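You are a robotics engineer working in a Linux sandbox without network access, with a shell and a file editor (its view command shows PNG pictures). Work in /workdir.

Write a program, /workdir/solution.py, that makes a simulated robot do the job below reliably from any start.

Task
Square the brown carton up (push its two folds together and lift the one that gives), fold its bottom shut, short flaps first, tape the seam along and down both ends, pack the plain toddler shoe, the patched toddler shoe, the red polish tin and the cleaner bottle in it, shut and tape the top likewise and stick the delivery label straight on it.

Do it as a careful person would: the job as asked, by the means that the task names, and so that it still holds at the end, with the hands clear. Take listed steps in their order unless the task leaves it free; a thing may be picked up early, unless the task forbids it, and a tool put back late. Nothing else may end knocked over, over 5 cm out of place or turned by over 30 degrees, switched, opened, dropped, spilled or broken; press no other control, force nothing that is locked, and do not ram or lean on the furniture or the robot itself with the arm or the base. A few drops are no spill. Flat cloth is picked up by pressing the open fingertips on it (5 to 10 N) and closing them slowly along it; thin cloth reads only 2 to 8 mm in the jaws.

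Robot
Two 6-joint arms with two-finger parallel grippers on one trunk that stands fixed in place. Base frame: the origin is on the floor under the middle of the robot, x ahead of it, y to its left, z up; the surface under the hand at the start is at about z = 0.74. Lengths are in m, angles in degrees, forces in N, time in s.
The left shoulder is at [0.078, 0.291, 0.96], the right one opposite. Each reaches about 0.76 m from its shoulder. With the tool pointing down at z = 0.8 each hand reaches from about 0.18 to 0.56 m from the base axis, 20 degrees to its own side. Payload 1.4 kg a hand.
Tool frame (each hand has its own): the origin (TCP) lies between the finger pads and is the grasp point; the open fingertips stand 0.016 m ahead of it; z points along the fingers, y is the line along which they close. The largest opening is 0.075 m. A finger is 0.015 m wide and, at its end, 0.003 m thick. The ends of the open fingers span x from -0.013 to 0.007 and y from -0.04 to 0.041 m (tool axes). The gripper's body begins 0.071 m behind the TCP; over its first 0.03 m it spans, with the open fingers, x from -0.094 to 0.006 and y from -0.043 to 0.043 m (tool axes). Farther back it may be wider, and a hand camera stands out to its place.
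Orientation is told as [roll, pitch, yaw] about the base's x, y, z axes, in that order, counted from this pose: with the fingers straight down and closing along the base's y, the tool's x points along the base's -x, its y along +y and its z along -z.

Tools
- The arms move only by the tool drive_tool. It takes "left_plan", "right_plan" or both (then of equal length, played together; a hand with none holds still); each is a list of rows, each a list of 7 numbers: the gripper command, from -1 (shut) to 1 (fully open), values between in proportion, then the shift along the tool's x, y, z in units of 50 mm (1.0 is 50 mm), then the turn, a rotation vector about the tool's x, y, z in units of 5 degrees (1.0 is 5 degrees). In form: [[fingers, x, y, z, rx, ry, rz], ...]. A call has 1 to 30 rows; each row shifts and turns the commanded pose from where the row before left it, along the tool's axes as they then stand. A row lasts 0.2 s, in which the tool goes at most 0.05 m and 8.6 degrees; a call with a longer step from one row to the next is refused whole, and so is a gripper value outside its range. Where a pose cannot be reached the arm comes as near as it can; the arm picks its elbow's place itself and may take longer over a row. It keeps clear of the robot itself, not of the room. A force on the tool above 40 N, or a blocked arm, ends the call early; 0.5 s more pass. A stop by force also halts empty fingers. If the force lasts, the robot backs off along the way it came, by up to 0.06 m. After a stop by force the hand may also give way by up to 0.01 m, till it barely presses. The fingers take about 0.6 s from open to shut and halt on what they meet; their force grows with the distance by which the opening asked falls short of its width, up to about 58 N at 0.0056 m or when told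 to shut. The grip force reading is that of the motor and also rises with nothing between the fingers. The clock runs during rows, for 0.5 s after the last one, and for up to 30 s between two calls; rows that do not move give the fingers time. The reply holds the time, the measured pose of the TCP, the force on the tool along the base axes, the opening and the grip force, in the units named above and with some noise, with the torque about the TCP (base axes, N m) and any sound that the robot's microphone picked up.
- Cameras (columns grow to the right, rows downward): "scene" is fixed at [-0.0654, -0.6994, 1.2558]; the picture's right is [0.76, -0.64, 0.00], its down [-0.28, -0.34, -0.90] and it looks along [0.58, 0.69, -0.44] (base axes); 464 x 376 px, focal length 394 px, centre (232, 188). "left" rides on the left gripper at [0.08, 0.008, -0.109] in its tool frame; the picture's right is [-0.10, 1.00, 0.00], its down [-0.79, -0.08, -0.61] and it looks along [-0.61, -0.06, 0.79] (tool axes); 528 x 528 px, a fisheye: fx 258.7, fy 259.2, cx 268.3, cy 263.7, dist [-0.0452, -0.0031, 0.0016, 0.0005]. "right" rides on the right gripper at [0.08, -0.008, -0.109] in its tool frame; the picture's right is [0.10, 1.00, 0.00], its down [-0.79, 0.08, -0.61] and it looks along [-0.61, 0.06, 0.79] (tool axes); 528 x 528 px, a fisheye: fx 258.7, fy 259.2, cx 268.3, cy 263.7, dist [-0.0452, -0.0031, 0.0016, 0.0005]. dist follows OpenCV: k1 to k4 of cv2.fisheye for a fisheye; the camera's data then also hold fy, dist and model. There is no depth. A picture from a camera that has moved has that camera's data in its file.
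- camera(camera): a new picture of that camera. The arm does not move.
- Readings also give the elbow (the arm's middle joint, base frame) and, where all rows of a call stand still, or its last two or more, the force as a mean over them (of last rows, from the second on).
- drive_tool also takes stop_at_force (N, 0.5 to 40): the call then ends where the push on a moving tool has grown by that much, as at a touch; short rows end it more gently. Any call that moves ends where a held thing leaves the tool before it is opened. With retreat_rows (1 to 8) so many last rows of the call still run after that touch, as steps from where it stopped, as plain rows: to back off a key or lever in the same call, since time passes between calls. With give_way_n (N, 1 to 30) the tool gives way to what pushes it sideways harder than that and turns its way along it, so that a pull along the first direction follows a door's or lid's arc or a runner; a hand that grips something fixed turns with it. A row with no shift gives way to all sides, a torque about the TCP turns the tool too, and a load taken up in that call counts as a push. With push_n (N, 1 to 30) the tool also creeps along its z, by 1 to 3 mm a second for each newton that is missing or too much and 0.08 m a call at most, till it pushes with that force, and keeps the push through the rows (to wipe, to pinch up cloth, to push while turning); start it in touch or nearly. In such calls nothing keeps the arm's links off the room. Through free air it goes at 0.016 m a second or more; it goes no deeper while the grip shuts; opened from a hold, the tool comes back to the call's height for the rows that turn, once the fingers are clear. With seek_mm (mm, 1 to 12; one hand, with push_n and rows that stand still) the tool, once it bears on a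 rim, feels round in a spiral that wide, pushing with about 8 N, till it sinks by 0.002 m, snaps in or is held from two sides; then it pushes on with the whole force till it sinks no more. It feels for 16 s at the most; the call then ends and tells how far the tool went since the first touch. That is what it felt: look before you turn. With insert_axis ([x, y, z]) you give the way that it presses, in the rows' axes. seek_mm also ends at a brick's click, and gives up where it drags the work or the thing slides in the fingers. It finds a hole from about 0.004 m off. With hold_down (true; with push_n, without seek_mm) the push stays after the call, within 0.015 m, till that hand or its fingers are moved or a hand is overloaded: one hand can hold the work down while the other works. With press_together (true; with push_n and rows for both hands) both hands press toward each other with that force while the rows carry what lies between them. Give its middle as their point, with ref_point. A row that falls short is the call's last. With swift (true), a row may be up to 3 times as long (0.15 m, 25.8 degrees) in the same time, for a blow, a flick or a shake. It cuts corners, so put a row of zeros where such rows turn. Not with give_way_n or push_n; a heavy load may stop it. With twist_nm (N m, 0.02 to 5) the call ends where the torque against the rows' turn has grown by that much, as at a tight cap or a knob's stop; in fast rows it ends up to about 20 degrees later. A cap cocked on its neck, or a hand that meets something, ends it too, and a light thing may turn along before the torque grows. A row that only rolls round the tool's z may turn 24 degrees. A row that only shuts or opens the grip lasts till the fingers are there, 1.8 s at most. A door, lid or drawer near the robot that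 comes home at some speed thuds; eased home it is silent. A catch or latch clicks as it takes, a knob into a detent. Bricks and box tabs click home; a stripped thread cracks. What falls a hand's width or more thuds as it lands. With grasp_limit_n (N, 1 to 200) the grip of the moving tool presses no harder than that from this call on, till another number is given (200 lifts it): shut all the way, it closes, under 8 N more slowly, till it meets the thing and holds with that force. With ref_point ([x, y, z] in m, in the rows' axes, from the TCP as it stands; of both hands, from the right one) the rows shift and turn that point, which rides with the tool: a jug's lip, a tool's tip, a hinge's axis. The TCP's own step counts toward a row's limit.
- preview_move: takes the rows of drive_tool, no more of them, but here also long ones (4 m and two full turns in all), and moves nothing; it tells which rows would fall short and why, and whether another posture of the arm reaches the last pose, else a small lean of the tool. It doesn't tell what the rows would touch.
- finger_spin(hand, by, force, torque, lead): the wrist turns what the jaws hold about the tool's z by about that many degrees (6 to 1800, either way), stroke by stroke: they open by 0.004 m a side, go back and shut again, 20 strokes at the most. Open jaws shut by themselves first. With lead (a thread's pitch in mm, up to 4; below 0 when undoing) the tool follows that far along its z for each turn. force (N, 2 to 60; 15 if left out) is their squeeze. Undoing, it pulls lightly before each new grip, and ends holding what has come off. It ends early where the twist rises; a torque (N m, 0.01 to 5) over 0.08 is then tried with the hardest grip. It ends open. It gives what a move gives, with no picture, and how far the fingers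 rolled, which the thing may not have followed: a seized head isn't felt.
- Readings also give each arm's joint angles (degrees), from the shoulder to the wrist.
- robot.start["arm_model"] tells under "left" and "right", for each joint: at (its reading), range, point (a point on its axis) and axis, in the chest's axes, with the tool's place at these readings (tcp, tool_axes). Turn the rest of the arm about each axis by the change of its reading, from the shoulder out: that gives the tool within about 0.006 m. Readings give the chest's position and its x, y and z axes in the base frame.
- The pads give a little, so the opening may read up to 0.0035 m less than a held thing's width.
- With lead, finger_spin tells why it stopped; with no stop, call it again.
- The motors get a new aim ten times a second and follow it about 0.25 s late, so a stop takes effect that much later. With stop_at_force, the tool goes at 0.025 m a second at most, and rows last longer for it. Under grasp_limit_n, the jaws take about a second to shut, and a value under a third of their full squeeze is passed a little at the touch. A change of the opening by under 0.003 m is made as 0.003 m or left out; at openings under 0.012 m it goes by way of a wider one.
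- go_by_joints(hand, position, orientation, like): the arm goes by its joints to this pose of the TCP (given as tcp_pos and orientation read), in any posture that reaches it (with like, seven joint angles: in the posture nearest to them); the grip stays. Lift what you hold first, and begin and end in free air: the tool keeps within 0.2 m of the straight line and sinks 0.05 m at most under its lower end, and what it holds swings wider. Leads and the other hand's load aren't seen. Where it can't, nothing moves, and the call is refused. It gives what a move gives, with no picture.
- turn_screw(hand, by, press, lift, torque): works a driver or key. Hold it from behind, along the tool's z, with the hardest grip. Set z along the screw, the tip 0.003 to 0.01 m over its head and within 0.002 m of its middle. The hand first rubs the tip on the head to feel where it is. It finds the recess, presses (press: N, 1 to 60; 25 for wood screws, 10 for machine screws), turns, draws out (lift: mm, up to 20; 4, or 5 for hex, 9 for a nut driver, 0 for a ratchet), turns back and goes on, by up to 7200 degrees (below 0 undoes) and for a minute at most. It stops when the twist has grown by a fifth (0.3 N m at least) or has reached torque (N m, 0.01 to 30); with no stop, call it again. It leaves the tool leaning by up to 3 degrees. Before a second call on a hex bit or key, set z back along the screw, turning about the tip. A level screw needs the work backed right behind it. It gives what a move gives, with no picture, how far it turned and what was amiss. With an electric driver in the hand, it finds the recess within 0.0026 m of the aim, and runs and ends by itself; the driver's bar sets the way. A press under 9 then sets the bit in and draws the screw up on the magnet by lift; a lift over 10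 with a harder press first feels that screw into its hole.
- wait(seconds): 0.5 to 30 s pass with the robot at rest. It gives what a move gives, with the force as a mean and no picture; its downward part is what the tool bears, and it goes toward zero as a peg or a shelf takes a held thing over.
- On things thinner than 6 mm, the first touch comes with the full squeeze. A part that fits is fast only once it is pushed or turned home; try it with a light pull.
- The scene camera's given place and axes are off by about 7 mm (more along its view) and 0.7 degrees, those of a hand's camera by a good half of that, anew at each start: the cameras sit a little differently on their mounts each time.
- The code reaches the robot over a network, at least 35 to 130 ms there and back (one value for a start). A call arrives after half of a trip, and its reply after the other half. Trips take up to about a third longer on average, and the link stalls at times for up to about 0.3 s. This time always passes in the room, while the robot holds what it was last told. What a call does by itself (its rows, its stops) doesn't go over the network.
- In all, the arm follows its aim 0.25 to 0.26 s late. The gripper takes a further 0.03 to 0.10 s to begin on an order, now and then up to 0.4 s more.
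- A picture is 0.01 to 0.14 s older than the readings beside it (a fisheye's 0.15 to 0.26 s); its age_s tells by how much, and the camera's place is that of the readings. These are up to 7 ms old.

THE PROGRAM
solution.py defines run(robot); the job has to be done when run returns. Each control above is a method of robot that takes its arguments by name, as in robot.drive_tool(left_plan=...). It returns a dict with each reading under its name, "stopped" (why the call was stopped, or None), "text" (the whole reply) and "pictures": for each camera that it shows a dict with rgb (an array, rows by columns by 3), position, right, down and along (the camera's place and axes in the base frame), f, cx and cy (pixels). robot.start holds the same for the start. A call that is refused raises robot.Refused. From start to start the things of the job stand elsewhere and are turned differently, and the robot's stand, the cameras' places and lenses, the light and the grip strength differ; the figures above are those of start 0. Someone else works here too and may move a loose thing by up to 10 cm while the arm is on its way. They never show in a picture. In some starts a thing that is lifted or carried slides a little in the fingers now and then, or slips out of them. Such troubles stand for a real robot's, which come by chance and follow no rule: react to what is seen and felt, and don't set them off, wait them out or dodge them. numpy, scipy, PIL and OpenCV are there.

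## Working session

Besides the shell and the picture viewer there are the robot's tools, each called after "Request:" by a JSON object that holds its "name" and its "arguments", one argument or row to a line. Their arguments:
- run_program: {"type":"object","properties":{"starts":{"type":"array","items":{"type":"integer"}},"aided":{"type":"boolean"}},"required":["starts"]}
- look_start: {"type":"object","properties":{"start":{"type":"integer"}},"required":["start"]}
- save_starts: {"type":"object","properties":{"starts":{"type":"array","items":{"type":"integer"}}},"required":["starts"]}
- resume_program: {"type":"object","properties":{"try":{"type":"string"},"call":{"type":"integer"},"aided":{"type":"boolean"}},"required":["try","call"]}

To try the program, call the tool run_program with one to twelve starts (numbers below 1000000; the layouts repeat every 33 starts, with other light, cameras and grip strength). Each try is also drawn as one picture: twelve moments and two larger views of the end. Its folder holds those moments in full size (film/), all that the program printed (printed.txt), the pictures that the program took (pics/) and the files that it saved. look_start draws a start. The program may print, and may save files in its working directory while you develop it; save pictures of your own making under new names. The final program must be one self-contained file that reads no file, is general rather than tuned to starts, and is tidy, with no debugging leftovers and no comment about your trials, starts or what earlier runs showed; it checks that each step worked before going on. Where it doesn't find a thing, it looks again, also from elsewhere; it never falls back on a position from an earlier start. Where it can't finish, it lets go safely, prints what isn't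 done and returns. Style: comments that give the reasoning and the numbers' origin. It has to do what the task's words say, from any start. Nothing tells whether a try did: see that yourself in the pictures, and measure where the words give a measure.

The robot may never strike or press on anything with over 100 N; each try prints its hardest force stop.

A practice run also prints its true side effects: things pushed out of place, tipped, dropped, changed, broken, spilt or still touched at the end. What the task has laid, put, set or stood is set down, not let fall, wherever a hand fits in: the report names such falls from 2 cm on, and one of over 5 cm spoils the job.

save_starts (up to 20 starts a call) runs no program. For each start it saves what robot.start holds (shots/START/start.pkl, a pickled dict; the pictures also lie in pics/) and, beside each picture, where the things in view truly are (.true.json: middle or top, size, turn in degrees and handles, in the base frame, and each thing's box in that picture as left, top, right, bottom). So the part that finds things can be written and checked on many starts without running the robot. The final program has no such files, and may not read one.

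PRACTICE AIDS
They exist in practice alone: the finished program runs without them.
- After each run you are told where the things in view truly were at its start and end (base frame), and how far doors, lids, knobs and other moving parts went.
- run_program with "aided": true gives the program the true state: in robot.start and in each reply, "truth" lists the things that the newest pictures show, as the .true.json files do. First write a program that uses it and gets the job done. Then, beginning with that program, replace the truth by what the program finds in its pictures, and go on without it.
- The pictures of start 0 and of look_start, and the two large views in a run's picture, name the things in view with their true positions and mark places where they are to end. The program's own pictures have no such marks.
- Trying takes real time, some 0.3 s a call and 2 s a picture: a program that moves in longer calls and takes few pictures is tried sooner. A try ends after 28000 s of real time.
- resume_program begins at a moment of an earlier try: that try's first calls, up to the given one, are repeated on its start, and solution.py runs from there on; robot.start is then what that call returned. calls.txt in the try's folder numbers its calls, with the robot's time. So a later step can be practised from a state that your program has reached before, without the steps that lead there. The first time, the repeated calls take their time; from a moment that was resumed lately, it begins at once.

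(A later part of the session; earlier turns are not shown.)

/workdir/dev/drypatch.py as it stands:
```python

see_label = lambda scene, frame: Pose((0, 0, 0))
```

```bash
cd /workdir && cat fin/g_scene.py fin/k_job.py
```

```text
# Views for the first look round: the place looked at (x, y), from how far, how steeply down, swung by how much off
# the line from the shoulder, and rolled by how much. They cover the table, and differ enough in every joint to
# tell the arms' errors apart.
SURVEY = {"left": [(0.35, 0.25, 0.34, 85, 25, -40), (0.5, 0.15, 0.28, 85, 50, -40), (0.6, 0.05, 0.34, 40, 50, 0),
                   (0.45, -0.1, 0.4, 40, 50, -40), (0.4, 0.1, 0.4, 40, -25, -40), (0.35, 0.1, 0.28, 85, -50, 0),
                   (0.55, -0.1, 0.34, 60, -50, 40), (0.55, 0.2, 0.34, 60, -50, 40), (0.56, 0.3, 0.3, 60, 25, 0)],
          "right": [(0.6, -0.05, 0.34, 40, 50, 0), (0.4, -0.55, 0.34, 40, 50, 0), (0.6, -0.55, 0.4, 40, 25, -40),
                    (0.5, -0.5, 0.28, 85, 50, -40), (0.35, -0.5, 0.4, 60, 25, 40), (0.45, -0.15, 0.28, 72, -25, 0),
                    (0.6, -0.35, 0.4, 40, -50, 40), (0.45, -0.4, 0.4, 40, -25, -40)]}
CELL = 0.005  # of the table's map


def view_pose(hand, target, distance, down, swing, roll=0.0):
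    """The hand's pose whose camera has the target 14 degrees above its picture's middle, clear of the fingers."""
    out = rot_z(swing) @ unit((target - arm_base(hand)) * vec(1, 1, 0))
    ray = out * cs(down)[0] - UP * cs(down)[1]
    c, s = cs(down - 14 + 37.6)  # the camera looks 37.6 degrees off the fingers' line
    r = rot(ray, roll) @ tool_axes(out * c - UP * s, -out * s - UP * c)
    return Pose(target - distance * ray - r @ vec(0.08, 0.008 * SIDE[hand], -0.109), r)


def wall_at(y):
    return Pose((0.5, y + 0.5, 1)), vec(2, 0.5, 1)


class Scene:
    """What the hands' cameras have found out about the table and the things on it."""

    def __init__(self, rig):
        self.rig, self.places, self.tint = rig, {}, {}
        self.shapes, self.dropped = dict(THINGS), set()  # how each thing lies, and which have fallen unseen
        self.carton = None  # once it is squared
        self.outcomes = []  # while it is being turned over: how it may lie if it is dropped
        self.free = np.ones(table_grid(CELL).shape[:2], bool)  # table without clutter
        self.edge, self.back = 0.0, MAP_X[1]  # the table's near edge, and the foot of the instruction card
        self.ends = MAP_Y  # the table's right and left end
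        self.held = {h: None for h in HANDS}  # a thing's name and the grip on it
        self.home = self.rest = None  # where the gun was found, and where it lies meanwhile
        self.room = None  # that the work on the carton takes, as balls
        self.jammed = False  # whether a long flap has barred the short ones
        self.hold = None  # where the carton was when the left hand took hold of its flaps

    def spot(self, x, y, turn, from_edge, from_end=0.0):
        """A work place. With no turn given it points at the left shoulder."""
        x, y = max(x, self.edge + from_edge), max(y, self.ends[0] + from_end)
        return level(x, y, heading(arm_base("left") - vec(x, y, 0)) if turn is None else turn)

    def on_table(self, points):
        cells = np.round((points[..., :2] - (MAP_X[0], MAP_Y[0])) / CELL).astype(int)
        inside = np.clip(cells, 0, np.array(self.free.shape) - 1)
        return self.free[inside[..., 0], inside[..., 1]] & np.all(cells == inside, axis=-1)

    def survey(self):
        rig, shots, arms = self.rig, [], []
        rig.blocks["unseen things"] = (Pose((0.5, 0, TABLE_Z)), vec(1, 1, 0.095))
        rig.blocks["wall"] = wall_at(0.41)  # it can be no nearer than the robot's stand lets it
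        rig.blocks["unseen back"] = (Pose((0.9, 0, TABLE_Z)), vec(0.22, 1, 0.4))

        def shoot(hand):
            picture = rig.picture(hand)
            shots.append((hand, rig.joints(hand), picture))
            arms.append(np.vstack([rig.balls(h) for h in HANDS]))

        for h in HANDS:
            shoot(h)
        rig.park(*HANDS)
        for h in HANDS:
            for x, y, *how in SURVEY[h]:
                with contextlib.suppress(Trouble):  # one view less does no harm
                    rig.travel(h, view_pose(h, vec(x, y, TABLE_Z), *how))
                    shoot(h)
            rig.park(h)
        rig.arms = calibrate(shots, {h: rig.arms[h].mount for h in HANDS})
        self.tint = {h: table_tint([picture for hand, _, picture in shots if hand == h]) for h in HANDS}
        pictures = [picture for _, _, picture in shots]
        for (h, _, picture), balls in zip(shots, arms):
            sort_colours(picture, self.tint[h], balls)
        self.map_table(pictures)
        del rig.blocks["unseen things"], rig.blocks["unseen back"]

    def map_table(self, pictures):
        """The table is where any picture shows its paint; what else stands on it is clutter to keep clear of."""
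        grid, blocks = table_grid(CELL), self.rig.blocks
        x, y = grid[..., 0], grid[..., 1]
        bare = np.any([picture.sample(picture.colours["paint"].astype(np.uint8), grid)
                       * (np.linalg.norm(grid - picture.pose.p, axis=-1) < 0.75) for picture in pictures], axis=0)
        bare = ndimage.binary_opening(ndimage.binary_closing(bare, np.ones((4, 4))), np.ones((3, 3)))
        columns = np.flatnonzero(bare.sum(axis=0) > 15)
        self.edge, self.ends = np.median(x[bare[:, columns].argmax(axis=0), 0]), y[0, columns[[0, -1]]]
        self.free = (x >= self.edge) & (x <= x[bare.sum(axis=1) > 30].max()) & (y >= self.ends[0]) & (y <= self.ends[1])
        clutter = self.free & ~bare
        blocks["wall"] = wall_at(max(self.ends[1] + 0.045, 0.41))  # it stands 6 cm from the table's left end

        def find(*names):
            for name in names:
                for block, half in bulk_blocks(THINGS[name], self.locate(name, "left" if names[0] == "label" else "right", pictures)):
                    # A thing also hides the table beside it, the more the higher it is.
                    clutter[np.all(abs(block.local(grid)[..., :2]) < half[:2] + 0.012 + 2 * half[2], axis=-1)] = False

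        # The instruction card is the one wide thing behind the carton. It leans back by 30 degrees.
        find("gun", "carton")
        wide = ndimage.binary_opening(clutter & (abs(y + 0.17) < 0.3) & (x > self.edge + 0.3), np.ones((4, 30)))
        if wide.any():
            self.back = x[wide].min()
            low, high = np.percentile(y[wide & (x < self.back + 0.08)], (0, 100))
            foot = Pose((self.back, (low + high) / 2, TABLE_Z), rot(vec(0, 1, 0), 29))
            blocks["instructions"] = (foot @ Pose((0.1, 0, 0.1)), vec(0.1, (high - low) / 2, 0.23))
            self.free &= (x < self.back) | (y < low) | (y > high)
            log("   card", self.back.round(3), round(low, 2), round(high, 2))
        find("label", *GOODS)
        # The patch is a tan cap on the toe.
        shoes, toe = [self.places[name] for name in GOODS[:2]], cuboid((0.054, 0.06, 0.066), (-0.006, 0, 0.006), (0.018,))
        shoes.sort(key=lambda at: sum(p.sample(np.float32(p.colours["brown"]), level(*at).at(toe)[None]).sum() for p in pictures))
        for name, place in zip(GOODS, shoes):
            self.put(name, place)
        pieces, count = ndimage.label(ndimage.binary_opening(clutter & self.free, np.ones((7, 7))))
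        for n in range(1, count + 1):
            middle, size, turn = cv2.minAreaRect(grid[pieces == n][:, :2].astype(np.float32))
            blocks[f"clutter {n}"] = (level(*middle, turn), vec(size[0] / 2 + 0.005, size[1] / 2 + 0.005, 0.11))
            log("   clutter", np.round(middle, 2), np.round(size, 2))
        self.free &= ~ndimage.binary_dilation(pieces > 0, iterations=2)
        log("   edge", self.edge.round(3), "ends", self.ends)

    def look(self, hand):
        picture = self.rig.picture(hand)
        sort_colours(picture, self.tint[hand], np.vstack([self.rig.balls(h) for h in HANDS]))
        return picture

    def views(self, hand, target, distance, down):
        """Pictures of a place, one after the other, each from a new side."""
        rig, used = self.rig, []
        options = itertools.product((1, 1.2, 1.45, 1.7, 2.1), (0, -12, 12, -24, -34), (0, 25, -25, 50, -50))
        for farther, steeper, swing in sorted(options, key=lambda o: 60 * o[0] + abs(o[1]) + 0.4 * abs(o[2])):
            pose = view_pose(hand, target, distance * farther, down + steeper, swing)
            if margin(hand, pose) < 5 or any(np.linalg.norm(pose.p - p) < 0.1 for p in used):
                continue
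            balls = rig.balls(hand, pose)
            if min(rig.room(balls), gap_between(balls, rig.balls(OTHER[hand]))) > 0.03:
                used.append(pose.p)
                try:
                    rig.travel(hand, pose)
                except Trouble:
                    continue
                yield self.look(hand)

    def put(self, name, place, shape=None):
        self.places[name], self.shapes[name] = vec(place[0], place[1], wrap(place[2])), shape or THINGS[name]
        for i, block in enumerate(bulk_blocks(THINGS[name], self.at(name))):
            self.rig.blocks[f"{name} {i}"] = block

    def at(self, name):
        return level(*self.places[name]) @ self.shapes[name].lie

    def upright(self, name):
        return self.shapes[name].lie.r[2, 2] > 0.9

    def remove(self, name):
        """The thing has left the table, or is about to."""
        self.rig.blocks = {key: block for key, block in self.rig.blocks.items() if not key.startswith(name)}

    def search(self, name, pictures):
        """Looks for a thing in the pictures: first where it was, then all over. Notes its place if it is found."""
        others = [block for key, block in self.rig.blocks.items() if key.startswith(tuple(THINGS)) and not key.startswith(name)]

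        def possible(at):  # the goods and the label lie on the carton's left; far right there is red clutter
            return (self.on_table(at) and (name in ("gun", "carton") or at[1] > (-0.5 if name in self.dropped else -0.3))
                    and all(np.any(abs(block.local(at)[:2]) > half[:2]) for block, half in others))

        def fitted(shape, guess, **how):
            steps = vec(shape.spot[2] / 5, shape.spot[2] / 5, 10 * (len(shape.turns) > 1))
            place, agrees = fit(pictures, lambda x: placed_looks(shape.looks, level(*x) @ shape.lie), guess, steps, self.on_table,
                                hiding=shape.hiding, **how)
            return agrees * (not shape.hiding or possible((level(*place) @ shape.lie).at(ROLL))), place, shape

        def anywhere(shape):
            colour, patch, size = shape.spot[0], shape.lie.at(shape.spot[1]), shape.spot[2]
            seen = [at[:2] for at in spots(pictures, colour, patch[2], size) if possible(at)]
            tries = [fitted(shape, (*(at - (rot_z(turn) @ patch)[:2]), turn), leeway=0.05, halvings=3) for at in seen[:8] for turn in shape.turns]
            return fitted(shape, max(tries, key=lambda t: t[0])[1]) if tries else (0, None, shape)

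        shape = THINGS[name] if self.upright(name) else self.shapes[name]
        if name in self.dropped:
            agrees, place, shape = max(map(anywhere, FALLEN.get(name, [shape])), key=lambda t: t[0])
        else:
            agrees, place, _ = fitted(shape, self.places[name]) if name in self.places else (0, None, shape)
            if agrees < shape.sure or np.linalg.norm((place - self.places[name])[:2]) > 0.015:
                agrees, place, _ = max(anywhere(shape), (agrees, place, shape), key=lambda t: t[0])
        if len(pictures) < 6: keep(name, pictures, self.places.get(name), place)  # dev
        log("   search", name, compare(name, place), "q%.2f" % agrees, "" if shape.lie.r[2, 2] > 0.9 else shape.lie.r[2].round(1))
        if agrees >= shape.sure:
            self.put(name, place, shape)
            self.dropped.discard(name)
        return agrees >= shape.sure

    def locate(self, name, hand, pictures=()):
        """Finds a thing in the pictures, or else in new ones: of where it was, then of the whole table."""
        def more():
            if name in self.places:
                distance = 0.15 + 1.2 * THINGS[name].spot[2] + 0.12 * (name in self.dropped)
                yield from itertools.islice(self.views(hand, self.at(name).at(THINGS[name].spot[1]) * (1, 1, 0) + TABLE_Z * UP, distance, 68), 2)
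            for h in (hand, OTHER[hand]):
                self.rig.park(OTHER[h])
                for x, y in ((0.4, 0.0), (0.6, 0.05), (0.55, 0.3 * SIDE[h]), (0.35, 0.3 * SIDE[h]), (0.45, 0.55 * SIDE[h])):
                    yield from itertools.islice(self.views(h, vec(x, y - 0.1 * (h == "right"), TABLE_Z), 0.32, 60), 1)

        if not (pictures and self.search(name, pictures)):
            pictures = []
            for picture in more():
                pictures.append(picture)
                if len(pictures) > (name in self.dropped) and self.search(name, pictures):  # it takes two to tell how it lies
                    break
            else:
                raise Trouble(f"the {name} is not to be seen")
            if len(pictures) > 2:
                self.rig.park(OTHER[hand])
        return self.at(name)

    def known(self, name, hand):
        """Where a thing lies; one that has fallen is looked for first."""
        return self.locate(name, hand) if name in self.dropped else self.at(name)

    def set_carton(self, carton):
        self.remove("carton")
        self.carton, self.rig.blocks["carton"] = carton, carton.block()

    def carton_pictures(self, *hands):
        """Two pictures of the carton, low enough to show where it meets the table."""
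        pictures = []
        for h in hands:
            pictures += itertools.islice(self.views(h, self.carton.block()[0].p - 0.03 * UP, 0.36, 45), 2 // len(hands))
        return pictures

    def fit_carton(self, pictures, carton, shear_step=0.0):
        x = (*carton.place, carton.shear)
        for steps in ((0.02, 0.02, 6, 0), (0.006, 0.006, 2, shear_step)):
            x, agrees = fit(pictures, lambda x: carton.at(x).looks(), x, steps, self.on_table, leeway=0.04, most=4, halvings=4)
        return carton.at(x), agrees

    def locate_carton(self, *hands, shear_step=0.0):
        """Fits the carton where it should be; failing that, from guesses all round and with new pictures."""
        pictures = self.carton_pictures(*hands)
        carton, agrees = max((self.fit_carton(pictures, c, shear_step) for c in (self.carton, *self.outcomes)), key=lambda f: f[1])
        for _ in range(2):
            if agrees < 0.8:
                guesses = itertools.product((-0.07, 0, 0.07), (-0.07, 0, 0.07), (-25, 0, 25))
                carton, agrees = max((self.fit_carton(pictures, carton.at(carton.place + by), shear_step) for by in guesses), key=lambda f: f[1])
                self.set_carton(carton)
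                pictures = self.carton_pictures(*hands)
                carton, agrees = self.fit_carton(pictures, carton, shear_step)
        self.set_carton(carton)
        keep("carton", pictures, carton, vec(*carton.place, carton.shear))  # dev
        log("   carton", compare("box", carton), "shear %.0f q%.2f" % (carton.shear, agrees))
        if agrees < 0.8:
            raise Trouble("the carton does not look as it should")
        self.outcomes = []
        return carton


def put_gun_back(scene):
    def away():  # at its handle or at its roll; 5 cm and 30 degrees are allowed
        ends = cuboid((0, 0.125), (0,), (0,))
        return np.linalg.norm(scene.at("gun").at(ends) - scene.home.at(ends), axis=1).max() > 0.029

    if scene.home is None:
        return
    right_gun(scene)
    if away():
        scene.rig.park("left")
        carry(scene, "right", "gun", list(places_near(scene.home, 0.01, 0.01, (0, -5, 5))))
        scene.locate("gun", "right")
        if away():
            raise Trouble("the gun does not lie where it was found")


# Each step: what it does, the function and its further arguments, and how many steps to go back if it fails.
STEPS = (("look round", (Scene.survey,), 0),
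         ("put the tape gun aside", (put_gun_aside,), 0),
         ("put the goods aside", (put_goods_aside,), 0),
         ("slide the flat carton into reach", (slide_flat,), 0),
         ("square the carton up", (square_up,), 1),
         ("stand it bottom up", (stand_up, FIRST_STAND), 0),
         ("fold the short bottom flaps", (fold_short,), 0),
         ("bring it between the hands", (shift, SEALING), 0),
         ("have the tape gun ready", (put_gun_aside,), 0),
         ("fold the long bottom flaps", (fold_long,), 0),
         ("tape the bottom", (tape,), 2),
         ("put the tape gun aside again", (put_gun_aside,), 0),
         ("tip the carton over", (tip_over,), 0),
         ("stand it upright", (stand_up, PACKING), 0),
         *((f"pack the {name}", (pack, name), 0) for name in GOODS),
         ("bring the carton between the hands", (shift, SEALING), 0),
         ("fold the short top flaps", (fold_short,), 0),
         ("set it straight again", (shift, SEALING), 0),
         ("have the tape gun ready again", (put_gun_aside,), 0),
         ("fold the long top flaps", (fold_long,), 0),
         ("tape the top", (tape,), 2),
         ("put the tape gun down", (put_gun_down,), 0),
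         ("stick the label on", (stick_label,), 0),
         ("see that the label lies straight", (check_label,), 0),
         ("put the tape gun back", (put_gun_back,), 0),
         ("take the hands away", (lambda scene: scene.rig.park(*HANDS),), 0))


def let_go(scene):
    """After a setback: draws the hands back, puts down what they still hold, and parks them; one that holds flaps down stays."""
    rig = scene.rig

    def loosen(h):
        if scene.held[h]:
            name, grip = scene.held[h]
            rig.fingers(rows=5, force=grip.force, **{h: 0})
            if grip.widths[0] < rig.opening(h) < grip.widths[1]:
                return
            under = rig.pose(h) @ grip.pose.inverse()
            scene.put(name, (*under.p[:2], heading(under.r[:, 0])))  # it has fallen about there
            scene.dropped.add(name)
        release(scene, h, max(rig.opening(h) + 0.012, 0.02))

    def draw_back(h):
        if np.linalg.norm(rig.pose(h).p - PARKED[h].p) > 0.03:
            rig.move(speed=0.05, **{h: clear_of(rig.pose(h), 0.03)})

    def unload(h):
        if scene.held[h]:
            name, grip = scene.held[h]
            set_down(scene, h, best(places_near(level(*scene.places[name]), 0.12, 0.02, (0, -20, 20)),
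                                    lambda at: fits(scene, name, at, 0.01) and grip_ease(scene, h, name, at, grip), f"put the {name} down"))

    for action, hand in itertools.product((loosen, draw_back, unload, rig.park), ("right",) if holds_flaps(scene) else HANDS):
        with contextlib.suppress(Trouble, rig.robot.Refused):
            action(hand)
    if scene.carton:
        with contextlib.suppress(Trouble, rig.robot.Refused):
            scene.locate_carton("right")


def run(robot):
    robot = spied(robot)  # dev
    scene, done, setbacks = Scene(Rig(robot)), 0, collections.Counter()
    done = resumed(scene)  # dev
    while done < len(STEPS):
        what, (step, *arguments), back = STEPS[done]
        if checkpoint(scene, done): return  # dev
        try:
            step(scene, *arguments)
            done += 1
        except (Trouble, robot.Refused) as trouble:
            print(f"Trying to {what}: {trouble}")
            if halted(scene, trouble): return  # dev
            setbacks[done] += 1
            if setbacks[done] > 3:
                scene.hold = None
                # The last two steps tidy up, and are still tried.
                following = max(done + 1, len(STEPS) - 2)
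                print("Not done:", "; ".join(what for what, _, _ in STEPS[done:following]))
                done = following
            else:
                done -= back
            let_go(scene)
```

```bash
cd /workdir && cat fin/j_seal.py
```

```text
def on_flap(hinge, inward, r, angle, radius, gap, corner, push):
    """The hand with axes r and a fingertip's corner on the outer face of a flap that is folded in by an angle."""
    c, s = cs(angle)
    out = UP * s - inward * c
    return tipped(hinge + radius * (UP * c + inward * s) + (0.004 + gap) * out, r, corner).pressing(-push * out)


def flap_angle(rig, hand, corner, hinge, inward):
    """The angle of the flap under the fingertip."""
    arm = rig.pose(hand).at(corner) - hinge
    return math.degrees(math.atan2(arm @ inward, arm[2])) + 3


def spread_long(scene):
    """Bends both long flaps out by 12 degrees, of which a few stay: leaning in by 3, one bars the short flaps."""
    rig, carton = scene.rig, scene.carton
    box = carton.frame()

    def finger(h, how, out, up=0.0, push=0.0):
        tip = vec(0, -SIDE[h] * (SHORT - 0.003 + out), carton.height() - 0.016 + up)
        return (box @ tipped(tip, rot(vec(1, 0, 0), how[0]) @ leaning(180, how[1]))).pressing(-push * SIDE[h] * box.r[:, 1])

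    how = {h: best(itertools.product((0, -12), (0, 15, 30, 45, 55)),
                   lambda k: margin(h, finger(h, k, -0.025, 0.035), finger(h, k, 0.02)) / 6, "reach the long flaps") for h in HANDS}
    rig.fingers(left=0, right=0)
    rig.approach(**{h: finger(h, how[h], -0.025, 0.035) for h in HANDS})
    rig.settle(*HANDS)
    rig.move(speed=0.03, rest=5, **{h: [finger(h, how[h], -0.025), finger(h, how[h], 0), finger(h, how[h], 0.02, 0, 2)] for h in HANDS})
    watch("spread")  # dev
    rig.move(speed=0.05, **{h: [finger(h, how[h], -0.02), finger(h, how[h], -0.025, 0.035)] for h in HANDS})
    rig.park("left")
    scene.locate_carton("right")


def fold_short(scene):
    """Both short flaps at once, so that the pushes cancel. They spring back by 60 degrees, so they are taken to 150."""
    if scene.jammed or scene.carton.lower == SHUT:  # standing the carton up has left a flap leaning in
        spread_long(scene)
    rig, carton, scene.jammed = scene.rig, scene.carton, False
    box = carton.frame()
    inward = {h: -SIDE[h] * box.r[:, 0] for h in HANDS}
    hinge = {h: box.at((LONG * SIDE[h], -0.008, carton.below + WALL - 0.004)) for h in HANDS}

    def finger(h, skew, angle, push=0.0):
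        # The ramp of the fingers bears down on the flap's edge: a level push would shear the carton flat.
        lean = np.interp(angle, (0, 15, 30, 60, 90, 120, 135, 150, 165), (12, 14, 18, 27, 30, 27, 23, 17, 8))
        ahead = np.interp(angle, (30, 60, 90, 150), (40, 33, 24, 18))
        along = -(UP * cs(ahead)[0] + box.r[:, 1] * cs(ahead)[1]) * cs(lean)[0] + inward[h] * cs(lean)[1]
        corner = RAMP_END + (EDGE_END - RAMP_END) * np.interp(angle, (100, 125), (0, 1))
        return on_flap(hinge[h], inward[h], tool_axes(along, -inward[h]) @ rot_z(skew), angle, np.interp(angle, (90, 120), (0.064, 0.058)),
                       np.interp(angle, (0, 15, 30), (0.01, 0.006, 0)), corner, push)

    def fold(*steps, speed=0.03):
        rig.move(speed=speed, rest=2, **{h: [finger(h, skew[h], *step) for step in steps] for h in HANDS})
        angles = [flap_angle(rig, h, EDGE_END, hinge[h], inward[h]) for h in HANDS]
        watch(np.round(angles))  # dev
        return np.mean(angles)

    skew = {h: best((0, 10, 20, 30, -10), lambda k: 0.3 + margin(h, *(finger(h, k, a) for a in (0, 60, 90, 150))) / 16, "reach the short flaps")
            for h in HANDS}
    rig.fingers(left=0, right=0)
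    rig.approach(**{h: finger(h, skew[h], 0).shifted(-0.03 * inward[h] + 0.01 * UP) for h in HANDS})
    rig.settle(*HANDS)
    for steps in (((0, 0), (15, 0), (30, 1)), ((45, 2),), ((60, 3),), ((75, 3), (90, 3)), ((105, 3), (120, 3)), ((135, 3), (145, 3))):
        aim, reached = steps[-1][0], fold(*steps)
        if reached < aim - 20:
            scene.jammed = aim == 30
            rig.move(speed=0.05, **{h: finger(h, skew[h], min(reached, 90)).shifted(0.02 * UP - 0.02 * inward[h]) for h in HANDS})
            raise Trouble("the short flaps jam")
    while reached < 147.5 and aim < 160:
        aim += np.clip(149 - reached, 2, 6)
        reached = fold((aim, 3))
    rig.wait(15)  # the creases creep, which is worth another 10 degrees
    fold(*((angle,) for angle in (135, 120, 105, 90, 70)), speed=0.06)
    rig.move(speed=0.06, **{h: finger(h, skew[h], 45).shifted(0.065 * UP - 0.05 * inward[h]) for h in HANDS})
    scene.set_carton(Carton(carton.place, False, carton.lower, HALF_SHUT))
    rig.park("left")
    scene.locate_carton("right")
    if reached < 140:
        raise Trouble("the short flaps have not gone in")


def holding(box, top, up=0.0, push=0.0):
    """The open left hand across the seam, a finger on each long flap."""
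    return (box @ tipped(vec(0.015, 0, top + up), leaning(180, 48), EDGE_END)).pressing(-push * UP)


def holds_flaps(scene):
    return scene.hold is not None and np.linalg.norm(scene.rig.goal["left"].p - holding(scene.hold, scene.carton.height()).p) < 0.025


def fold_long(scene):
    """Folds both long flaps down and leaves the left hand holding them, for they would spring back by 45 degrees.

    The two pushes lie in one line and the right hand is open, with two points on its flap: else the carton spins.
    """
    if holds_flaps(scene):
        return
    rig, carton, scene.hold = scene.rig, scene.carton, None
    box, top = carton.frame(), carton.below + WALL + 0.002
    s, f = box.r[:, 0], box.r[:, 1]
    axes = {"left": box.r @ rot(vec(1, 0, 0), 12) @ leaning(180, 56), "right": box.r @ leaning(-90, 46)}
    corner = {"left": EDGE_END, "right": RAMP_END}

    def hinge(h, angle):
        return box.at((np.interp(angle, (60, 90), (0, 0.015 if h == "left" else -0.03)), -SHORT * SIDE[h], top - 0.002))

    def finger(h, angle, push=0.0, gap=0.0):
        return on_flap(hinge(h, angle), f * SIDE[h], axes[h], angle, 0.064, np.interp(angle, (0, 30, 90), (0.004, 0.001, -0.002)) + gap, corner[h], push)

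    log("   long margins", {h: [round(margin(h, finger(h, a))) for a in (0, 45, 90)] for h in HANDS})
    rig.fingers(left=0, right=0.07)
    rig.approach(**{h: finger(h, 0, gap=0.03) for h in HANDS})
    rig.move(speed=0.08, **{h: finger(h, 0, gap=0.012) for h in HANDS})
    rig.settle(*HANDS)
    rig.move(speed=0.03, **{h: [finger(h, 0), finger(h, 4, 2)] for h in HANDS})
    # A fingertip that sinks has less lever, and pushes the carton away: each is led by what it lags behind its path.
    lead = {h: np.zeros(3) for h in HANDS}
    for angle, push, keep_lead in ((10, 4, 1), (16, 6, 1), (22, 6, 1), (28, 6, 1), (35, 6, 1), (43, 6, 1), (52, 6, 0.9), (63, 6, 0.7), (76, 6, 0.5), (90, 7, 0)):
        rig.move(speed=0.03, rest=1, **{h: finger(h, angle, push).shifted(keep_lead * lead[h]) for h in HANDS})
        for h in HANDS:
            lag = finger(h, angle).at(corner[h]) - rig.pose(h).at(corner[h])
            lead[h] = np.clip(keep_lead * lead[h] + 0.9 * lag, -0.025, 0.025)
        angles = [flap_angle(rig, h, corner[h], hinge(h, 90), f * SIDE[h]) for h in HANDS]
        log("   angles", angle, np.round(angles), *(np.round(1000 * lead[h] @ box.r) for h in HANDS), tips(box, **corner))
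    if max(abs(angle - 88) for angle in angles) > 11:
        raise Trouble("the long flaps have not gone down")
    rig.grip["right"] = -1.0
    rig.move(speed=0.04, right=finger("right", 90, 7).shifted(-0.03 * s))
    for share in (0, 0.33, 0.66, 1):  # one left finger stays on its flap while the other crosses the seam
        rig.grip["left"] = 0.062 * share / 0.0375 - 1
        rig.move(speed=0.05, left=holding(box, top, 0.003, 4).shifted(-0.031 * (1 - share) * f))
    rig.move(speed=0.04, rest=2, left=holding(box, top, 0, 16))
    rig.move(speed=0.06, right=finger("right", 90, gap=0.03).shifted(-0.04 * s))
    scene.set_carton(Carton(carton.place, False, carton.lower, SHUT))
    if abs(box.local(scene.locate_carton("right").frame().p)[1]) > 0.02:
        raise Trouble("the carton has slid away under the holding hand")
    scene.hold = box


def check_gun(scene):
    """The gun's weight can pivot it between the pads. The red hub of its roll, right before the camera, tells."""
    picture = scene.look("right")
    picture.pose = GUN_WORK.pose @ scene.rig.arms["right"].mount
    view = View(picture, vec(0.09, 0.01, 0.04), 1, scene.on_table)

    def moved(x):
        return Pose(GUN_WORK.pose.p + (x[0], 0, 0), rot(vec(0, 1, 0), x[1])) @ Pose(-GUN_WORK.pose.p)

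    def score(x):
        hub, ring = moved(x).at(HUB), moved(x).at(drum(0.125, 0.026, 0.052, (0.056,)))
        return view.score([([hub], counts(red=2, rest=-1)), ([ring], counts(red=-1))]) / max(view.score([([hub], counts(red=1, rest=1))]), 1)

    x, agrees = max((climb(score, (0, pivot), (0.004, 4), 4) for pivot in (-15, 0, 15, 30, 45)), key=lambda f: f[1])
    keep("held gun", [picture], None, x)  # dev
    log("   gun in hand", x.round(4), "q%.2f" % agrees)
    if abs(x[0]) > 0.012 or abs(x[1]) > 9:
        note_held(scene, "right", "gun", GUN_WORK._replace(pose=moved(x).inverse() @ GUN_WORK.pose))
        raise Trouble("the gun has slipped in the fingers")


def tape(scene):
    """One stroke of the gun: up the right end, along the seam, down the left end, and a tilt that cuts the tape.

    The tape sticks under 4 N or more, with a rip for each 2 cm; the carton slides at a third of what holds it down.
    The corners are felt for: there the soft wrist lets the roller swing round the edge.
    """
    rig, box, top = scene.rig, scene.carton.frame(), scene.carton.height() - 0.0005
    grip = take(scene, "right", "gun", lambda at: best([GUN_WORK], lambda g: grip_ease(scene, "right", "gun", at, g), "grip the gun"))
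    if not holds_flaps(scene):
        raise Trouble("the left hand has had to let the flaps go")
    s, end = box.r[:, 0], OUTSIDE[0] + ROLLER_RADIUS

    def gun(along, up, slope, ahead=0.0, down=0.0):
        """The roller's place from the top's middle, the handle's slope over the way ahead, and the push."""
        nose, back = -(s * cs(slope)[0] + UP * cs(slope)[1]), UP * cs(slope)[0] - s * cs(slope)[1]
        frame = tipped(box.at((along, 0, top + up)), np.column_stack([nose, back, cross(nose, back)]), ROLLER)
        return (frame @ grip.pose).pressing(ahead * s - down * UP)

    def roll(*steps):
        rig.move(speed=0.025, spin=15, rest=1, right=[gun(*step) for step in steps])
        at = box.local((rig.pose("right") @ grip.pose.inverse()).at(ROLLER)) - top * UP
        log("   R", np.round(np.multiply(steps[-1][:2], 1000)).astype(int).tolist(), steps[-1][2:], "->", np.round(1000 * at).astype(int).tolist(), dict(rig.heard))
        return at[0], at[2]

    def aside(up, push=0.0):
        """The shut left fingers on the far flap, beside the gun's track: they keep the carton from sliding."""
        return (box @ tipped(vec(0.06, -0.06, top + up), leaning(135, 64) @ rot_z(-30), EDGE_END)).pressing(-push * UP)

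    rig.travel("right", gun(-end - 0.035, -0.05, 102), speed=0.15)
    rig.settle("right")
    check_gun(scene)
    rig.move(left=holding(scene.hold, top, 0, 25))
    rig.heard.clear()
    near, up = roll((-end, -0.05, 102), (-end, -0.05, 102, 2.5))
    if max(abs(near + end), abs(roll((near, -0.05, 102, 7))[0] + end)) > 0.016:
        raise Trouble("the carton does not stand firm against the roller")
    roll((near, -0.024, 102, 7, -1))
    if not rig.heard["rip"]:
        roll((near - 0.03, -0.024, 102))
        raise Trouble("the tape does not stick")
    for rise in np.arange(-0.018, 0.03, 0.005):
        along, lid = roll((near, rise, 102, 5.5, -1))
        if along > near + 0.018:
            break
    near_leg = rig.heard["rip"]
    along, lid = roll((near + 0.02, lid, 100, 0.5, 8), (near + 0.03, lid, 97, 1, 9), (near + 0.045, lid, 92, 1, 9))
    log(true_box(box))
    # The roller keeps the flaps shut now, and the left hand gets out of its way.
    rig.move(speed=0.06, left=[holding(scene.hold, top, 0, 6), holding(scene.hold, top, 0.025)])
    scene.hold = None
    rig.fingers(left=0)
    rig.move(speed=0.06, left=[aside(0.025), aside(0), aside(0, 24)])
    far = near + 2 * end
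    along, lid = roll((-0.05, lid, 78, 1, 9), (0.03, lid, 62, 1, 9), (far - 0.045, lid, 48, 1, 8))
    for beyond in np.arange(-0.035, 0.04, 0.005):
        along, up = roll((far + beyond, lid, 45, 1, 7))
        if up < lid - 0.006:
            break
    seam, high, low = rig.heard["rip"] - near_leg, lid - 0.02, lid - 0.064
    # The flaps end 5 mm short of the wall. A push into that notch would make the roller climb back.
    for _ in range(3):
        high -= 0.006
        if roll((along, high, 37))[1] < lid - 0.02:
            break
    far, up = roll((along, high, 36, -2.5))
    far, up = roll((far, high, 35, -3))
    roll((far, high, 35, -7))
    roll((far, low, 35, -7, 1))
    whole = min(near_leg, rig.heard["rip"] - near_leg - seam) >= 2 and seam >= 10 and not rig.heard["snap"]
    roll((far, low, 42, -5), (far, low, 54, -5))  # the blade meets the tape at 50 degrees
    roll((far, low, 50), (far + 0.037, low + 0.005, 50))
    log("   tape", near_leg, seam, dict(rig.heard), whole, true_box(box))
    rig.move(speed=0.06, left=[aside(0), aside(0.03)])
    rig.park("left")
    if not whole:
        raise Trouble("the strip of tape is not whole")


def label_axes(pitch, skew, side):
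    """In the label's frame: jaws above and below it, pointing along it and down by `pitch`, the camera to one side."""
    return rot(vec(0, 1, 0), pitch) @ rot_z(skew) @ tool_axes(vec(1, 0, 0), vec(0, side, 0))


def see_label(scene, frame):
    """How the label lies in the plane of a frame, as seen by the right camera; None where it isn't there."""
    def model(x):
        return placed_looks(LABEL.looks, frame @ Pose((x[0], x[1], -FEEDER_TOP), rot_z(x[2])))

    pictures = []
    for picture in itertools.islice(scene.views("right", frame.p, 0.24, 72), 3):
        pictures.append(picture)
        x, agrees = fit(pictures, model, (0, 0, 0), (0.012, 0.012, 8), scene.on_table)
        keep("held label", pictures, frame, x)  # dev
        log("   see label", x.round(3), "q%.2f" % agrees)
        if agrees > LABEL.sure:
            return Pose((x[0], x[1], 0), rot_z(x[2]))
    return None


def label_place(scene):
    """Amid the near top flap, clear of the tape."""
    return scene.carton.frame() @ Pose((0, 0.043, scene.carton.height()), rot_z(180))


def stick_label(scene):
    """The left hand draws the label by its free end and lays it on the near flap; the right one presses it on."""
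    rig = scene.rig
    end = vec(-0.039, 0, 0)  # the fingertips' place on the label, 18 mm in from its end
    laying = ((-0.036, 0.1, 15), (-0.032, 0.06, 14), (-0.034, 0.04, 14), (-0.038, 0.025, 16), (-0.039, 0.015, 22))

    def drawing(pitch, skew, side):
        pinch = tipped(end + FEEDER_TOP * UP, label_axes(pitch, skew, side))
        return [feeder @ pinch.shifted(vec(x, 0, z)) for x, z in ((-0.033, 0.06), (-0.033, 0), (0, 0), (-0.015, 0.005), (-0.03, 0.03), (-0.04, 0.08))]

    def laid(at, option, steps=laying):
        return [at @ tipped(vec(x, 0, up), label_axes(pitch, *option[1:])) for x, up, pitch in steps]

    def presser(x, y, up=0.0, push=0.0):
        return (goal @ tipped(vec(x, y, up), leaning(132, 36), EDGE_END)).pressing(-push * UP)

    rig.park("left")
    scene.locate_carton("right")
    rig.park("right")
    feeder = scene.locate("label", "left")
    rig.fingers(left=0.024, right=0)
    for _ in range(4):
        # The label is stiff: jaws that slope by over 30 degrees would lever it against the feeder.
        how = best(itertools.product((22, 30), (0, -10, 10, -20, 20, -30, 30, 45, -45), (1, -1)),
                   lambda k: min(rig.ease("left", drawing(*k), 0.024, "label"), margin("left", *laid(label_place(scene), k)) / 8), "reach the label")
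        way = drawing(*how)
        rig.travel("left", way[0])  # from lower down the label is seen too much edge on
        if np.linalg.norm(scene.locate("label", "left", [scene.look("left")]).p - feeder.p) < 0.015:
            break
        feeder = scene.locate("label", "left")
    else:
        raise Trouble("the label's feeder does not stay in one place")
    rig.move(speed=0.06, left=way[1])
    rig.settle("left")
    rig.move(speed=0.04, left=way[2])
    rig.settle("left")
    rig.fingers(rows=6, left=0)
    rig.move(speed=0.04, left=way[3:])
    in_hand = tipped(end, label_axes(-13, *how[1:])).inverse()  # it droops
    rig.load["left"] = Load(placed(in_hand, block_balls(Pose((0, 0, 0)), (0.057, 0.038, 0.015))))
    rig.travel("left", laid(label_place(scene), how)[0], speed=0.15)
    rig.move(speed=0.05, left=laid(label_place(scene), how)[1])
    rig.settle("left")
    rig.load["left"] = NO_LOAD
    slipped = see_label(scene, rig.pose("left") @ in_hand)
    if slipped is None:
        raise Trouble("the label is not in the fingers")
    goal = label_place(scene)
    rig.move(speed=0.03, rest=2, left=laid(goal @ slipped.inverse(), how)[1:])
    rig.travel("right", presser(0.045, 0, 0.03))
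    rig.move(speed=0.04, right=[presser(0.045, 0), presser(0.045, 0, 0, 6), presser(0.02, 0, 0, 6)])
    rig.fingers(left=0.016)
    rig.move(speed=0.04, left=laid(goal @ slipped.inverse(), how, ((-0.07, 0.015, 22), (-0.12, 0.04, 22))))
    rig.move(speed=0.05, right=[presser(0.02, 0), presser(0.02, 0, 0.02)])
    rig.park("left")
    for x, y in itertools.product((0.045, 0.0, -0.025, -0.047), (0, 0.027, -0.027)):  # dabs: a stroke would drag the carton along
        rig.move(speed=0.06, right=[presser(x, y, 0.02), presser(x, y), presser(x, y, 0, 6), presser(x, y), presser(x, y, 0.02)])


def check_label(scene):
    lies = see_label(scene, label_place(scene))
    log("   label", peek("label", label_place(scene)))
    if lies is None or abs(heading(lies.r[:, 0])) > 8:
        raise Trouble("the label does not lie straight on the carton")
```

```bash
cd /workdir && cat fin/d_rig.py && cat dry.py
```

```text
def give_under(hand, q, point, force):
    """Degrees by which each joint yields to a force on a point (tool frame) of the hand."""
    if not force.any():
        return np.zeros(6)
    here = tool_pose(hand, q).at(point)
    levers = [(tool_pose(hand, q + 0.01 * step).at(point) - here) / math.radians(0.01) for step in np.eye(6)]
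    return np.degrees(np.array(levers) @ force / JOINT_STIFFNESS)


def find_way(start, end, free):
    """Joint postures from start to end with free straight legs between them: two random trees, then short cuts."""
    if free(start, end):
        return [start, end]
    chance = np.random.default_rng(0)
    trees = [[[start]], [[end]]]  # each branch is the way from its root
    for turn in range(600):
        mine, theirs = trees[turn % 2], trees[1 - turn % 2]
        shares = chance.dirichlet((1, 1, 1))
        aim = shares @ [start, end, RAISED] + chance.normal(size=6) * (5 + turn / 15)
        aim = np.clip(aim, JOINT_LO + vec(6, 6, 30, 6, 6, 6), JOINT_HI - 6)
        branch = min(mine, key=lambda way: np.abs((way[-1] - aim) * SWEEP).sum())
        aim = branch[-1] + (aim - branch[-1]) * chance.uniform(0.2, 1)
        if not free(branch[-1], aim):
            continue
        mine.append(branch + [aim])
        for facing in sorted(theirs, key=lambda way: np.abs((way[-1] - aim) * SWEEP).sum())[:2]:
            if free(aim, facing[-1]):
                way = (mine[-1] + facing[::-1])[::-1 if turn % 2 else 1]
                short = [0]
                while short[-1] < len(way) - 1:
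                    short.append(next(i for i in range(len(way) - 1, short[-1], -1)
                                      if i == short[-1] + 1 or free(way[short[-1]], way[i])))
                return [way[i] for i in short]
    return None


OTHER = {"left": "right", "right": "left"}
SWEEP = np.radians(vec(0.55, 0.55, 0.45, 0.28, 0.2, 0.12))  # m that the hand goes, at most, for a degree of each joint
RAISED = vec(0, 0, 60, 60, 90, 0)  # a posture with the hand high over the table
JOINT_STIFFNESS = vec(300, 1000, 1000, 13, 16, 11)  # N m / rad: torque readings over the joints' lag
PARKED = {"left": tool_pose("left", vec(0, -10, 75, 70, 90, 0)),  # out of the other hand's way and of its pictures
          "right": tool_pose("right", vec(-10, -10, 75, 70, 90, 0))}
# A fingertip's middle and its corners: at the foot of the ramp, and at the end of the straight edge.
FINGERTIP, RAMP_END, EDGE_END = vec(-0.004, 0, 0.016), vec(-0.008, 0, 0.016), vec(0.001, 0, 0.016)

# What a hand holds, in the tool frame: its shape, its weight in N and middle, and the point that it pushes with.
Load = collections.namedtuple("Load", "balls weight middle point", defaults=(np.zeros((0, 4)), 0.0, FINGERTIP, FINGERTIP))
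NO_LOAD = Load()


class Rig:
    """Moves the hands through true poses: the arms' errors and their give are taken out on the way."""

    def __init__(self, robot):
        self.robot, self.reply = robot, robot.start
        self.aim = {h: self.read_pose(h) for h in HANDS}  # what the controller was last told, as it reads it
        self.arms = {h: Arm(h, self.aim[h].inverse() @ Picture(robot.start["pictures"][h]).pose) for h in HANDS}
        self.goal = {h: self.pose(h) for h in HANDS}
        self.adrift = {h: False for h in HANDS}
        self.trim = {h: np.zeros(6) for h in HANDS}
        self.grip = {h: 1.0 for h in HANDS}
        self.load = {h: NO_LOAD for h in HANDS}
        self.heard = collections.Counter()
        self.blocks = {"table": (Pose((0.5, 0, TABLE_Z - 0.1)), vec(2, 2, 0.1)),  # what travel keeps clear of
                       "stand": (Pose((-0.04, 0, 0.765)), vec(0.203, 0.465, 0.1)),  # as preview_move tells it
                       **{h + " shoulder": (Pose(arm_base(h)), vec(0.06, 0.06, 0.07)) for h in HANDS}}

    def read_pose(self, hand):
        return Pose(self.reply[hand + "_tcp_pos"], from_rpy(self.reply[hand + "_orientation"]))

    def joints(self, hand):
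        """The joint readings; the pose reading has more digits, so it is used where it can be."""
        q = joints_for(hand, self.read_pose(hand))
        return np.delete(self.reply[hand + "_joint angles"], 2) if q is None else q

    def pose(self, hand):
        """Where the hand truly is."""
        return self.arms[hand].pose(self.joints(hand))

    def opening(self, hand):
        return self.reply[hand + "_opening"]

    def wait(self, seconds):
        self.reply = self.robot.wait(seconds=seconds)

    def picture(self, hand):
        self.wait(0.5)  # a picture is up to 0.26 s old, and the hand has to be at rest by then
        picture = Picture(self.robot.camera(camera=hand)["pictures"][hand])
        picture.pose = self.pose(hand) @ self.arms[hand].mount
        return picture

    def _command(self, hand, goal):
        q, load = self.arms[hand].readings(goal), self.load[hand]
        if q is not None:
            q = q + self.trim[hand] + give_under(hand, q, load.middle, load.weight * UP) + give_under(hand, q, load.point, goal.push)
        if q is None or max(np.max(JOINT_LO - q), np.max(q - JOINT_HI)) > 8:
            raise Trouble(f"the {hand} hand cannot reach {np.round(goal.p, 3)}")
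        # A few degrees beyond a wrist stop: keep the TCP's place and give up that much of the turn.
        place, low, high = tool_pose(hand, q).p, JOINT_LO + 0.3, JOINT_HI - 0.3
        for _ in range(6):
            if np.all((low <= q) & (q <= high)):
                break
            near = joints_for(hand, Pose(place, tool_pose(hand, np.clip(q, low, high)).r))
            q = q if near is None else near
        return tool_pose(hand, np.clip(q, low, high))

    def move(self, speed=0.15, spin=35.0, rest=0, **named):
        """Drives one hand or both through lists of poses, in step; other names go to drive_tool."""
        paths = {h: named.pop(h) for h in HANDS if h in named}
        paths = {h: [self.goal[h]] + ([p] if isinstance(p, Pose) else list(p)) for h, p in paths.items()}
        legs = max(len(p) for p in paths.values()) - 1
        for path in paths.values():
            path += [path[-1]] * (legs + 1 - len(path))
        seconds = [max(max(np.linalg.norm(p[i + 1].p - p[i].p) / speed,
                           np.linalg.norm(turn_between(p[i].r, p[i + 1].r)) / spin,
                           np.linalg.norm(p[i + 1].push - p[i].push) / 10.0) for p in paths.values()) + 1e-6
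                   for i in range(legs)]
        clock = np.concatenate([[0], np.cumsum(seconds)])
        places = np.interp(np.linspace(0, clock[-1], int(clock[-1] / 0.2) + 2)[1:], clock, np.arange(legs + 1))
        legs_at = np.minimum(places.astype(int), legs - 1)
        aims = {h: [self._command(h, path[i].toward(path[i + 1], s - i)) for i, s in zip(legs_at, places)]
                for h, path in paths.items()}
        for h, path in paths.items():
            aims[h] += [aims[h][-1]] * rest
            self.goal[h] = path[-1]
        self._play(aims, named)

    def _play(self, aims, options):
        """Sends the aims as rows. Any stop is trouble."""
        rows = {h: [] for h in aims}
        for i in range(len(next(iter(aims.values())))):
            # A row may go 50 mm and 8.6 degrees; longer ones are split, for both hands alike.
            pairs = {h: (steps[i - 1] if i else self.aim[h], steps[i]) for h, steps in aims.items()}
            parts = 1 + int(max(max(np.linalg.norm(b.p - a.p) / 0.049, np.linalg.norm(turn_between(a.r, b.r)) / 8.4)
                                for a, b in pairs.values()))
            for h, (a, b) in pairs.items():
                rows[h] += [a.toward(b, (k + 1) / parts) for k in range(parts)]
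        for first in range(0, len(next(iter(rows.values()))), 30):
            plans = {}
            for h, steps in rows.items():
                plans[h + "_plan"] = []
                for step in steps[first:first + 30]:
                    was = self.aim[h]
                    plans[h + "_plan"].append([self.grip[h], *(was.local(step.p) / 0.05).tolist(),
                                               *(turn_between(was.r, step.r) / 5).tolist()])
                    self.aim[h] = step
            self.reply = self.robot.drive_tool(**plans, **options)
            self.heard.update(re.findall(r"\b(rip|snap|thud)\b", self.reply["text"]))
            why = self.reply["stopped"] or ("a row fell short" if "short" in self.reply["text"] else None)
            if why:
                # The controller has taken about the places that both hands got to as their new aims.
                self.aim = {h: self.read_pose(h) for h in HANDS}
                self.goal = {h: self.pose(h) for h in HANDS}
                self.adrift = {h: True for h in HANDS}
                if "robot's body" in self.reply["text"]:
                    self.blocks["stand"][1][:] += 0.01
                raise Trouble(f"a move was stopped: {why}")

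    def balls(self, hand, pose=None, opening=None):
        opening = (self.grip[hand] + 1) * 0.0375 if opening is None else opening
        return balls_at(hand, joints_for(hand, pose or self.goal[hand]), opening, self.load[hand].balls)

    def room(self, balls, *but):
        """The least gap between the balls and the known things, but for those whose names begin so."""
        return min(gap_to_block(balls, *block) for name, block in self.blocks.items() if not name.startswith(but))

    def ease(self, hand, poses, opening, *but):
        """1 where the empty hand has 12 degrees to its joint stops and 15 mm of room in all these poses; 0 for none."""
        ease = min(1, margin(hand, *poses) / 12)
        for pose in poses:
            if ease > 0:
                balls = hand_balls(hand, pose, opening)
                ease = min(ease, self.room(balls, "table", *but) / 0.015, gap_to_block(balls, *self.blocks["table"]) / 0.002)
        return ease

    def travel(self, hand, goal, speed=0.21):
        """Free travel by the joints, round the known things and the other arm."""
        self.anchor(hand)
        other, opening = self.balls(OTHER[hand]), (self.grip[hand] + 1) * 0.0375

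        def gaps(q):
            balls = balls_at(hand, q, opening, self.load[hand].balls)
            return balls[0, :3], vec(gap_between(balls, other), *(gap_to_block(balls, *b) for b in self.blocks.values()))

        def clear(q):
            # Near either end less room will do, but it has to grow with the distance from there.
            tip, have = gaps(q)
            need = [gap - 0.003 + 0.3 * np.linalg.norm(tip - place) for place, gap in at_ends]
            return np.all(have >= np.minimum(room, np.min(need, axis=0)))

        def free(a, b):
            shares = np.linspace(0, 1, 2 + int(np.abs((b - a) * SWEEP).sum() / 0.02))[1:]
            return all(clear(a + (b - a) * k) for k in shares[np.argsort(abs(shares - 0.5))])

        self.trim[hand] = np.zeros(6)
        ends = [joints_for(hand, pose) for pose in (self.goal[hand], goal)]
        if ends[0] is None or ends[1] is None:
            raise Trouble(f"the {hand} hand cannot reach {np.round(goal.p, 3)}")
        at_ends = [gaps(q) for q in ends]
        for room in (0.03, 0.018):
            way = find_way(*ends, free)
            if way:
                break
        else:
            raise Trouble(f"the {hand} hand finds no free way to {np.round(goal.p, 3)}")
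        poses = [tool_pose(hand, a + (b - a) * k) for a, b in zip(way, way[1:])
                 for k in np.linspace(0, 1, 2 + int(np.abs(b - a).max() / 5))[1:]]
        self.move(speed=speed, spin=speed * 180, **{hand: poses})

    def approach(self, left, right):
        """Brings both hands in, one after the other."""
        self.park("left")
        self.travel("right", right)
        self.travel("left", left)

    def park(self, *hands):
        for h in hands:
            if np.linalg.norm(self.goal[h].p - PARKED[h].p) > 0.01:
                self.travel(h, PARKED[h])

    def anchor(self, hand):
        """In free air, after a stop: make the controller's aim known again, for rows only tell steps from it."""
        if self.adrift[hand]:
            read = self.read_pose(hand)
            self.reply = self.robot.go_by_joints(hand=hand, position=read.p.tolist(), orientation=to_rpy(read.r).tolist())
            self.aim[hand], self.goal[hand], self.adrift[hand] = read, self.pose(hand), False

    def settle(self, *hands):
        """In free air: lead the joints by what friction and sag have left them short of the goal."""
        for h in hands:
            miss = self.arms[h].readings(self.goal[h]) - self.joints(h)
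            self.trim[h] = np.clip(self.trim[h] + 0.8 * miss, -4, 4)
        self.move(**{h: self.goal[h] for h in hands})

    def fingers(self, rows=3, force=200, **openings):
        """Sets the openings (in m; 0 shuts) of one hand or both, and the most that they squeeze with."""
        for h, opening in openings.items():
            self.grip[h] = float(np.clip(opening / 0.0375 - 1, -1, 1))
        self._play({h: [self.aim[h]] * rows for h in openings}, {"grasp_limit_n": force})
# dry run of solution.py against an ideal robot, with the perception taken out: dry.py [state files or run dirs]
import pickle,sys,os,glob,time,numpy as np
src=open('/workdir/solution.py').read(); start0=pickle.load(open('/workdir/shots/0/start.pkl','rb'))
for m in ("the fingertips have slipped off a fold","the fold has not risen with the fingers","the strip of tape is not whole","the carton does not stand firm against the roller","the long flaps have not gone down"): src=src.replace('raise Trouble("%s")'%m,'pass')
src=src.replace('if not rig.heard["rip"]:','if 0:').replace('if up < lid - 0.006:','if beyond > 0:')
def one(R,tag,full=True):
    os.makedirs('/tmp/dry/'+tag,exist_ok=True); os.chdir('/tmp/dry/'+tag); t0=time.time()
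    ns={}; exec(compile(src,'/workdir/solution.py','exec'),ns); g=type('G',(),{})(); g.__dict__=ns
    if R: ns['RESUME']=R
    ns['DRY']=ns['HALT']=True; ns['print']=lambda *a,**k: (print(*a,**k) if k else None); ns.pop('dev_end',None)
    old=g.unflat(pickle.loads(g.zlib.decompress(ns['RESUME'][2])))
    class Fake:
        class Refused(Exception): pass
        def __init__(s): s.r=dict(start0,text='',stopped=None,truth=None); s.P=dict(old.rig.aim); s.show(); s.start=s.r
        def show(s):
            for h in g.HANDS: s.r[h+'_tcp_pos']=s.P[h].p; s.r[h+'_orientation']=g.to_rpy(s.P[h].r)
            return s.r
        def camera(s,**k): return s.r
        def wait(s,**k): return s.r
        def go_by_joints(s,**k): return s.r
        def drive_tool(s,**k):
            s.r=dict(s.r)
            for h in g.HANDS:
                for row in k.get(h+'_plan',[]):
                    row=np.array(row); assert np.linalg.norm(row[1:4])<=1 and np.linalg.norm(row[4:])<=8.6/5,row
                    s.P[h]=s.P[h]@g.Pose(row[1:4]*0.05,g.Rotation.from_rotvec(np.radians(row[4:]*5)).as_matrix()); s.r[h+'_opening']=(row[0]+1)*0.0375
            return s.show()
    g.Scene.look=lambda s,h: None; g.Scene.search=lambda s,n,p: s.put(n,s.places[n],s.shapes[n]) or s.dropped.discard(n) or True; g.Scene.fit_carton=lambda s,p,c,*a,**k: (c,1.0)
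    ns['seen_in_carton']=lambda *a: True; ns['check_gun']=ns['check_grip']=ns['check_flap']=lambda *a: None; ns['feel_table']=lambda *a: 0.0
    exec(open('/workdir/dev/drypatch.py').read(),ns)
    cmd=g.Rig._command; over={}
    def command(s,h,goal):
        q=s.arms[h].readings(goal)
        if q is not None:
            o=max(np.max(g.JOINT_LO-q),np.max(q-g.JOINT_HI))
            if o>0: k=list(ns['STATES'].values())[-1][1]; over[k,h[0]]=max(over.get((k,h[0]),0),round(o,1))
        return cmd(s,h,goal)
    g.Rig._command=command
    play=g.Rig._play; near={}
    def _play(s,aims,o):
        r=play(s,aims,o); gap=g.gap_between(*[s.balls(h) for h in g.HANDS])
        if gap<0.012: k=list(ns['STATES'].values())[-1][1]; near[k]=min(near.get(k,99),round(1000*gap))
        return r
    g.Rig._play=_play
    try: g.run(Fake())
    except Exception: import traceback; traceback.print_exc(limit=-3)
    L=open('log.txt').read().split('\n'); step='';low=[]
    for l in L:
        if l.startswith('=='): step=l.split()[1]
        if l.startswith('   best') and float(l.split()[-1])<0.5: low.append(step+':'+l[8:])
        if l.startswith('TROUBLE'): low.append(step+':'+l)
    print(tag,'dry to step',step,'%.0fs'%(time.time()-t0),'over',' '.join('%d%s:%g'%(*k,v) for k,v in over.items()),'near',near,'|'.join(low),flush=True)
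if __name__=='__main__':
    if len(sys.argv)==1: one(None,'resume')
    for f in sys.argv[1:]:
        f=os.path.join('/workdir',f); S=pickle.load(open(f if f.endswith('.pkl') else f+'/states.pkl','rb'))
        one([v for v in S.values() if v[1]==1][0],os.path.basename(f).replace('.pkl',''))
```

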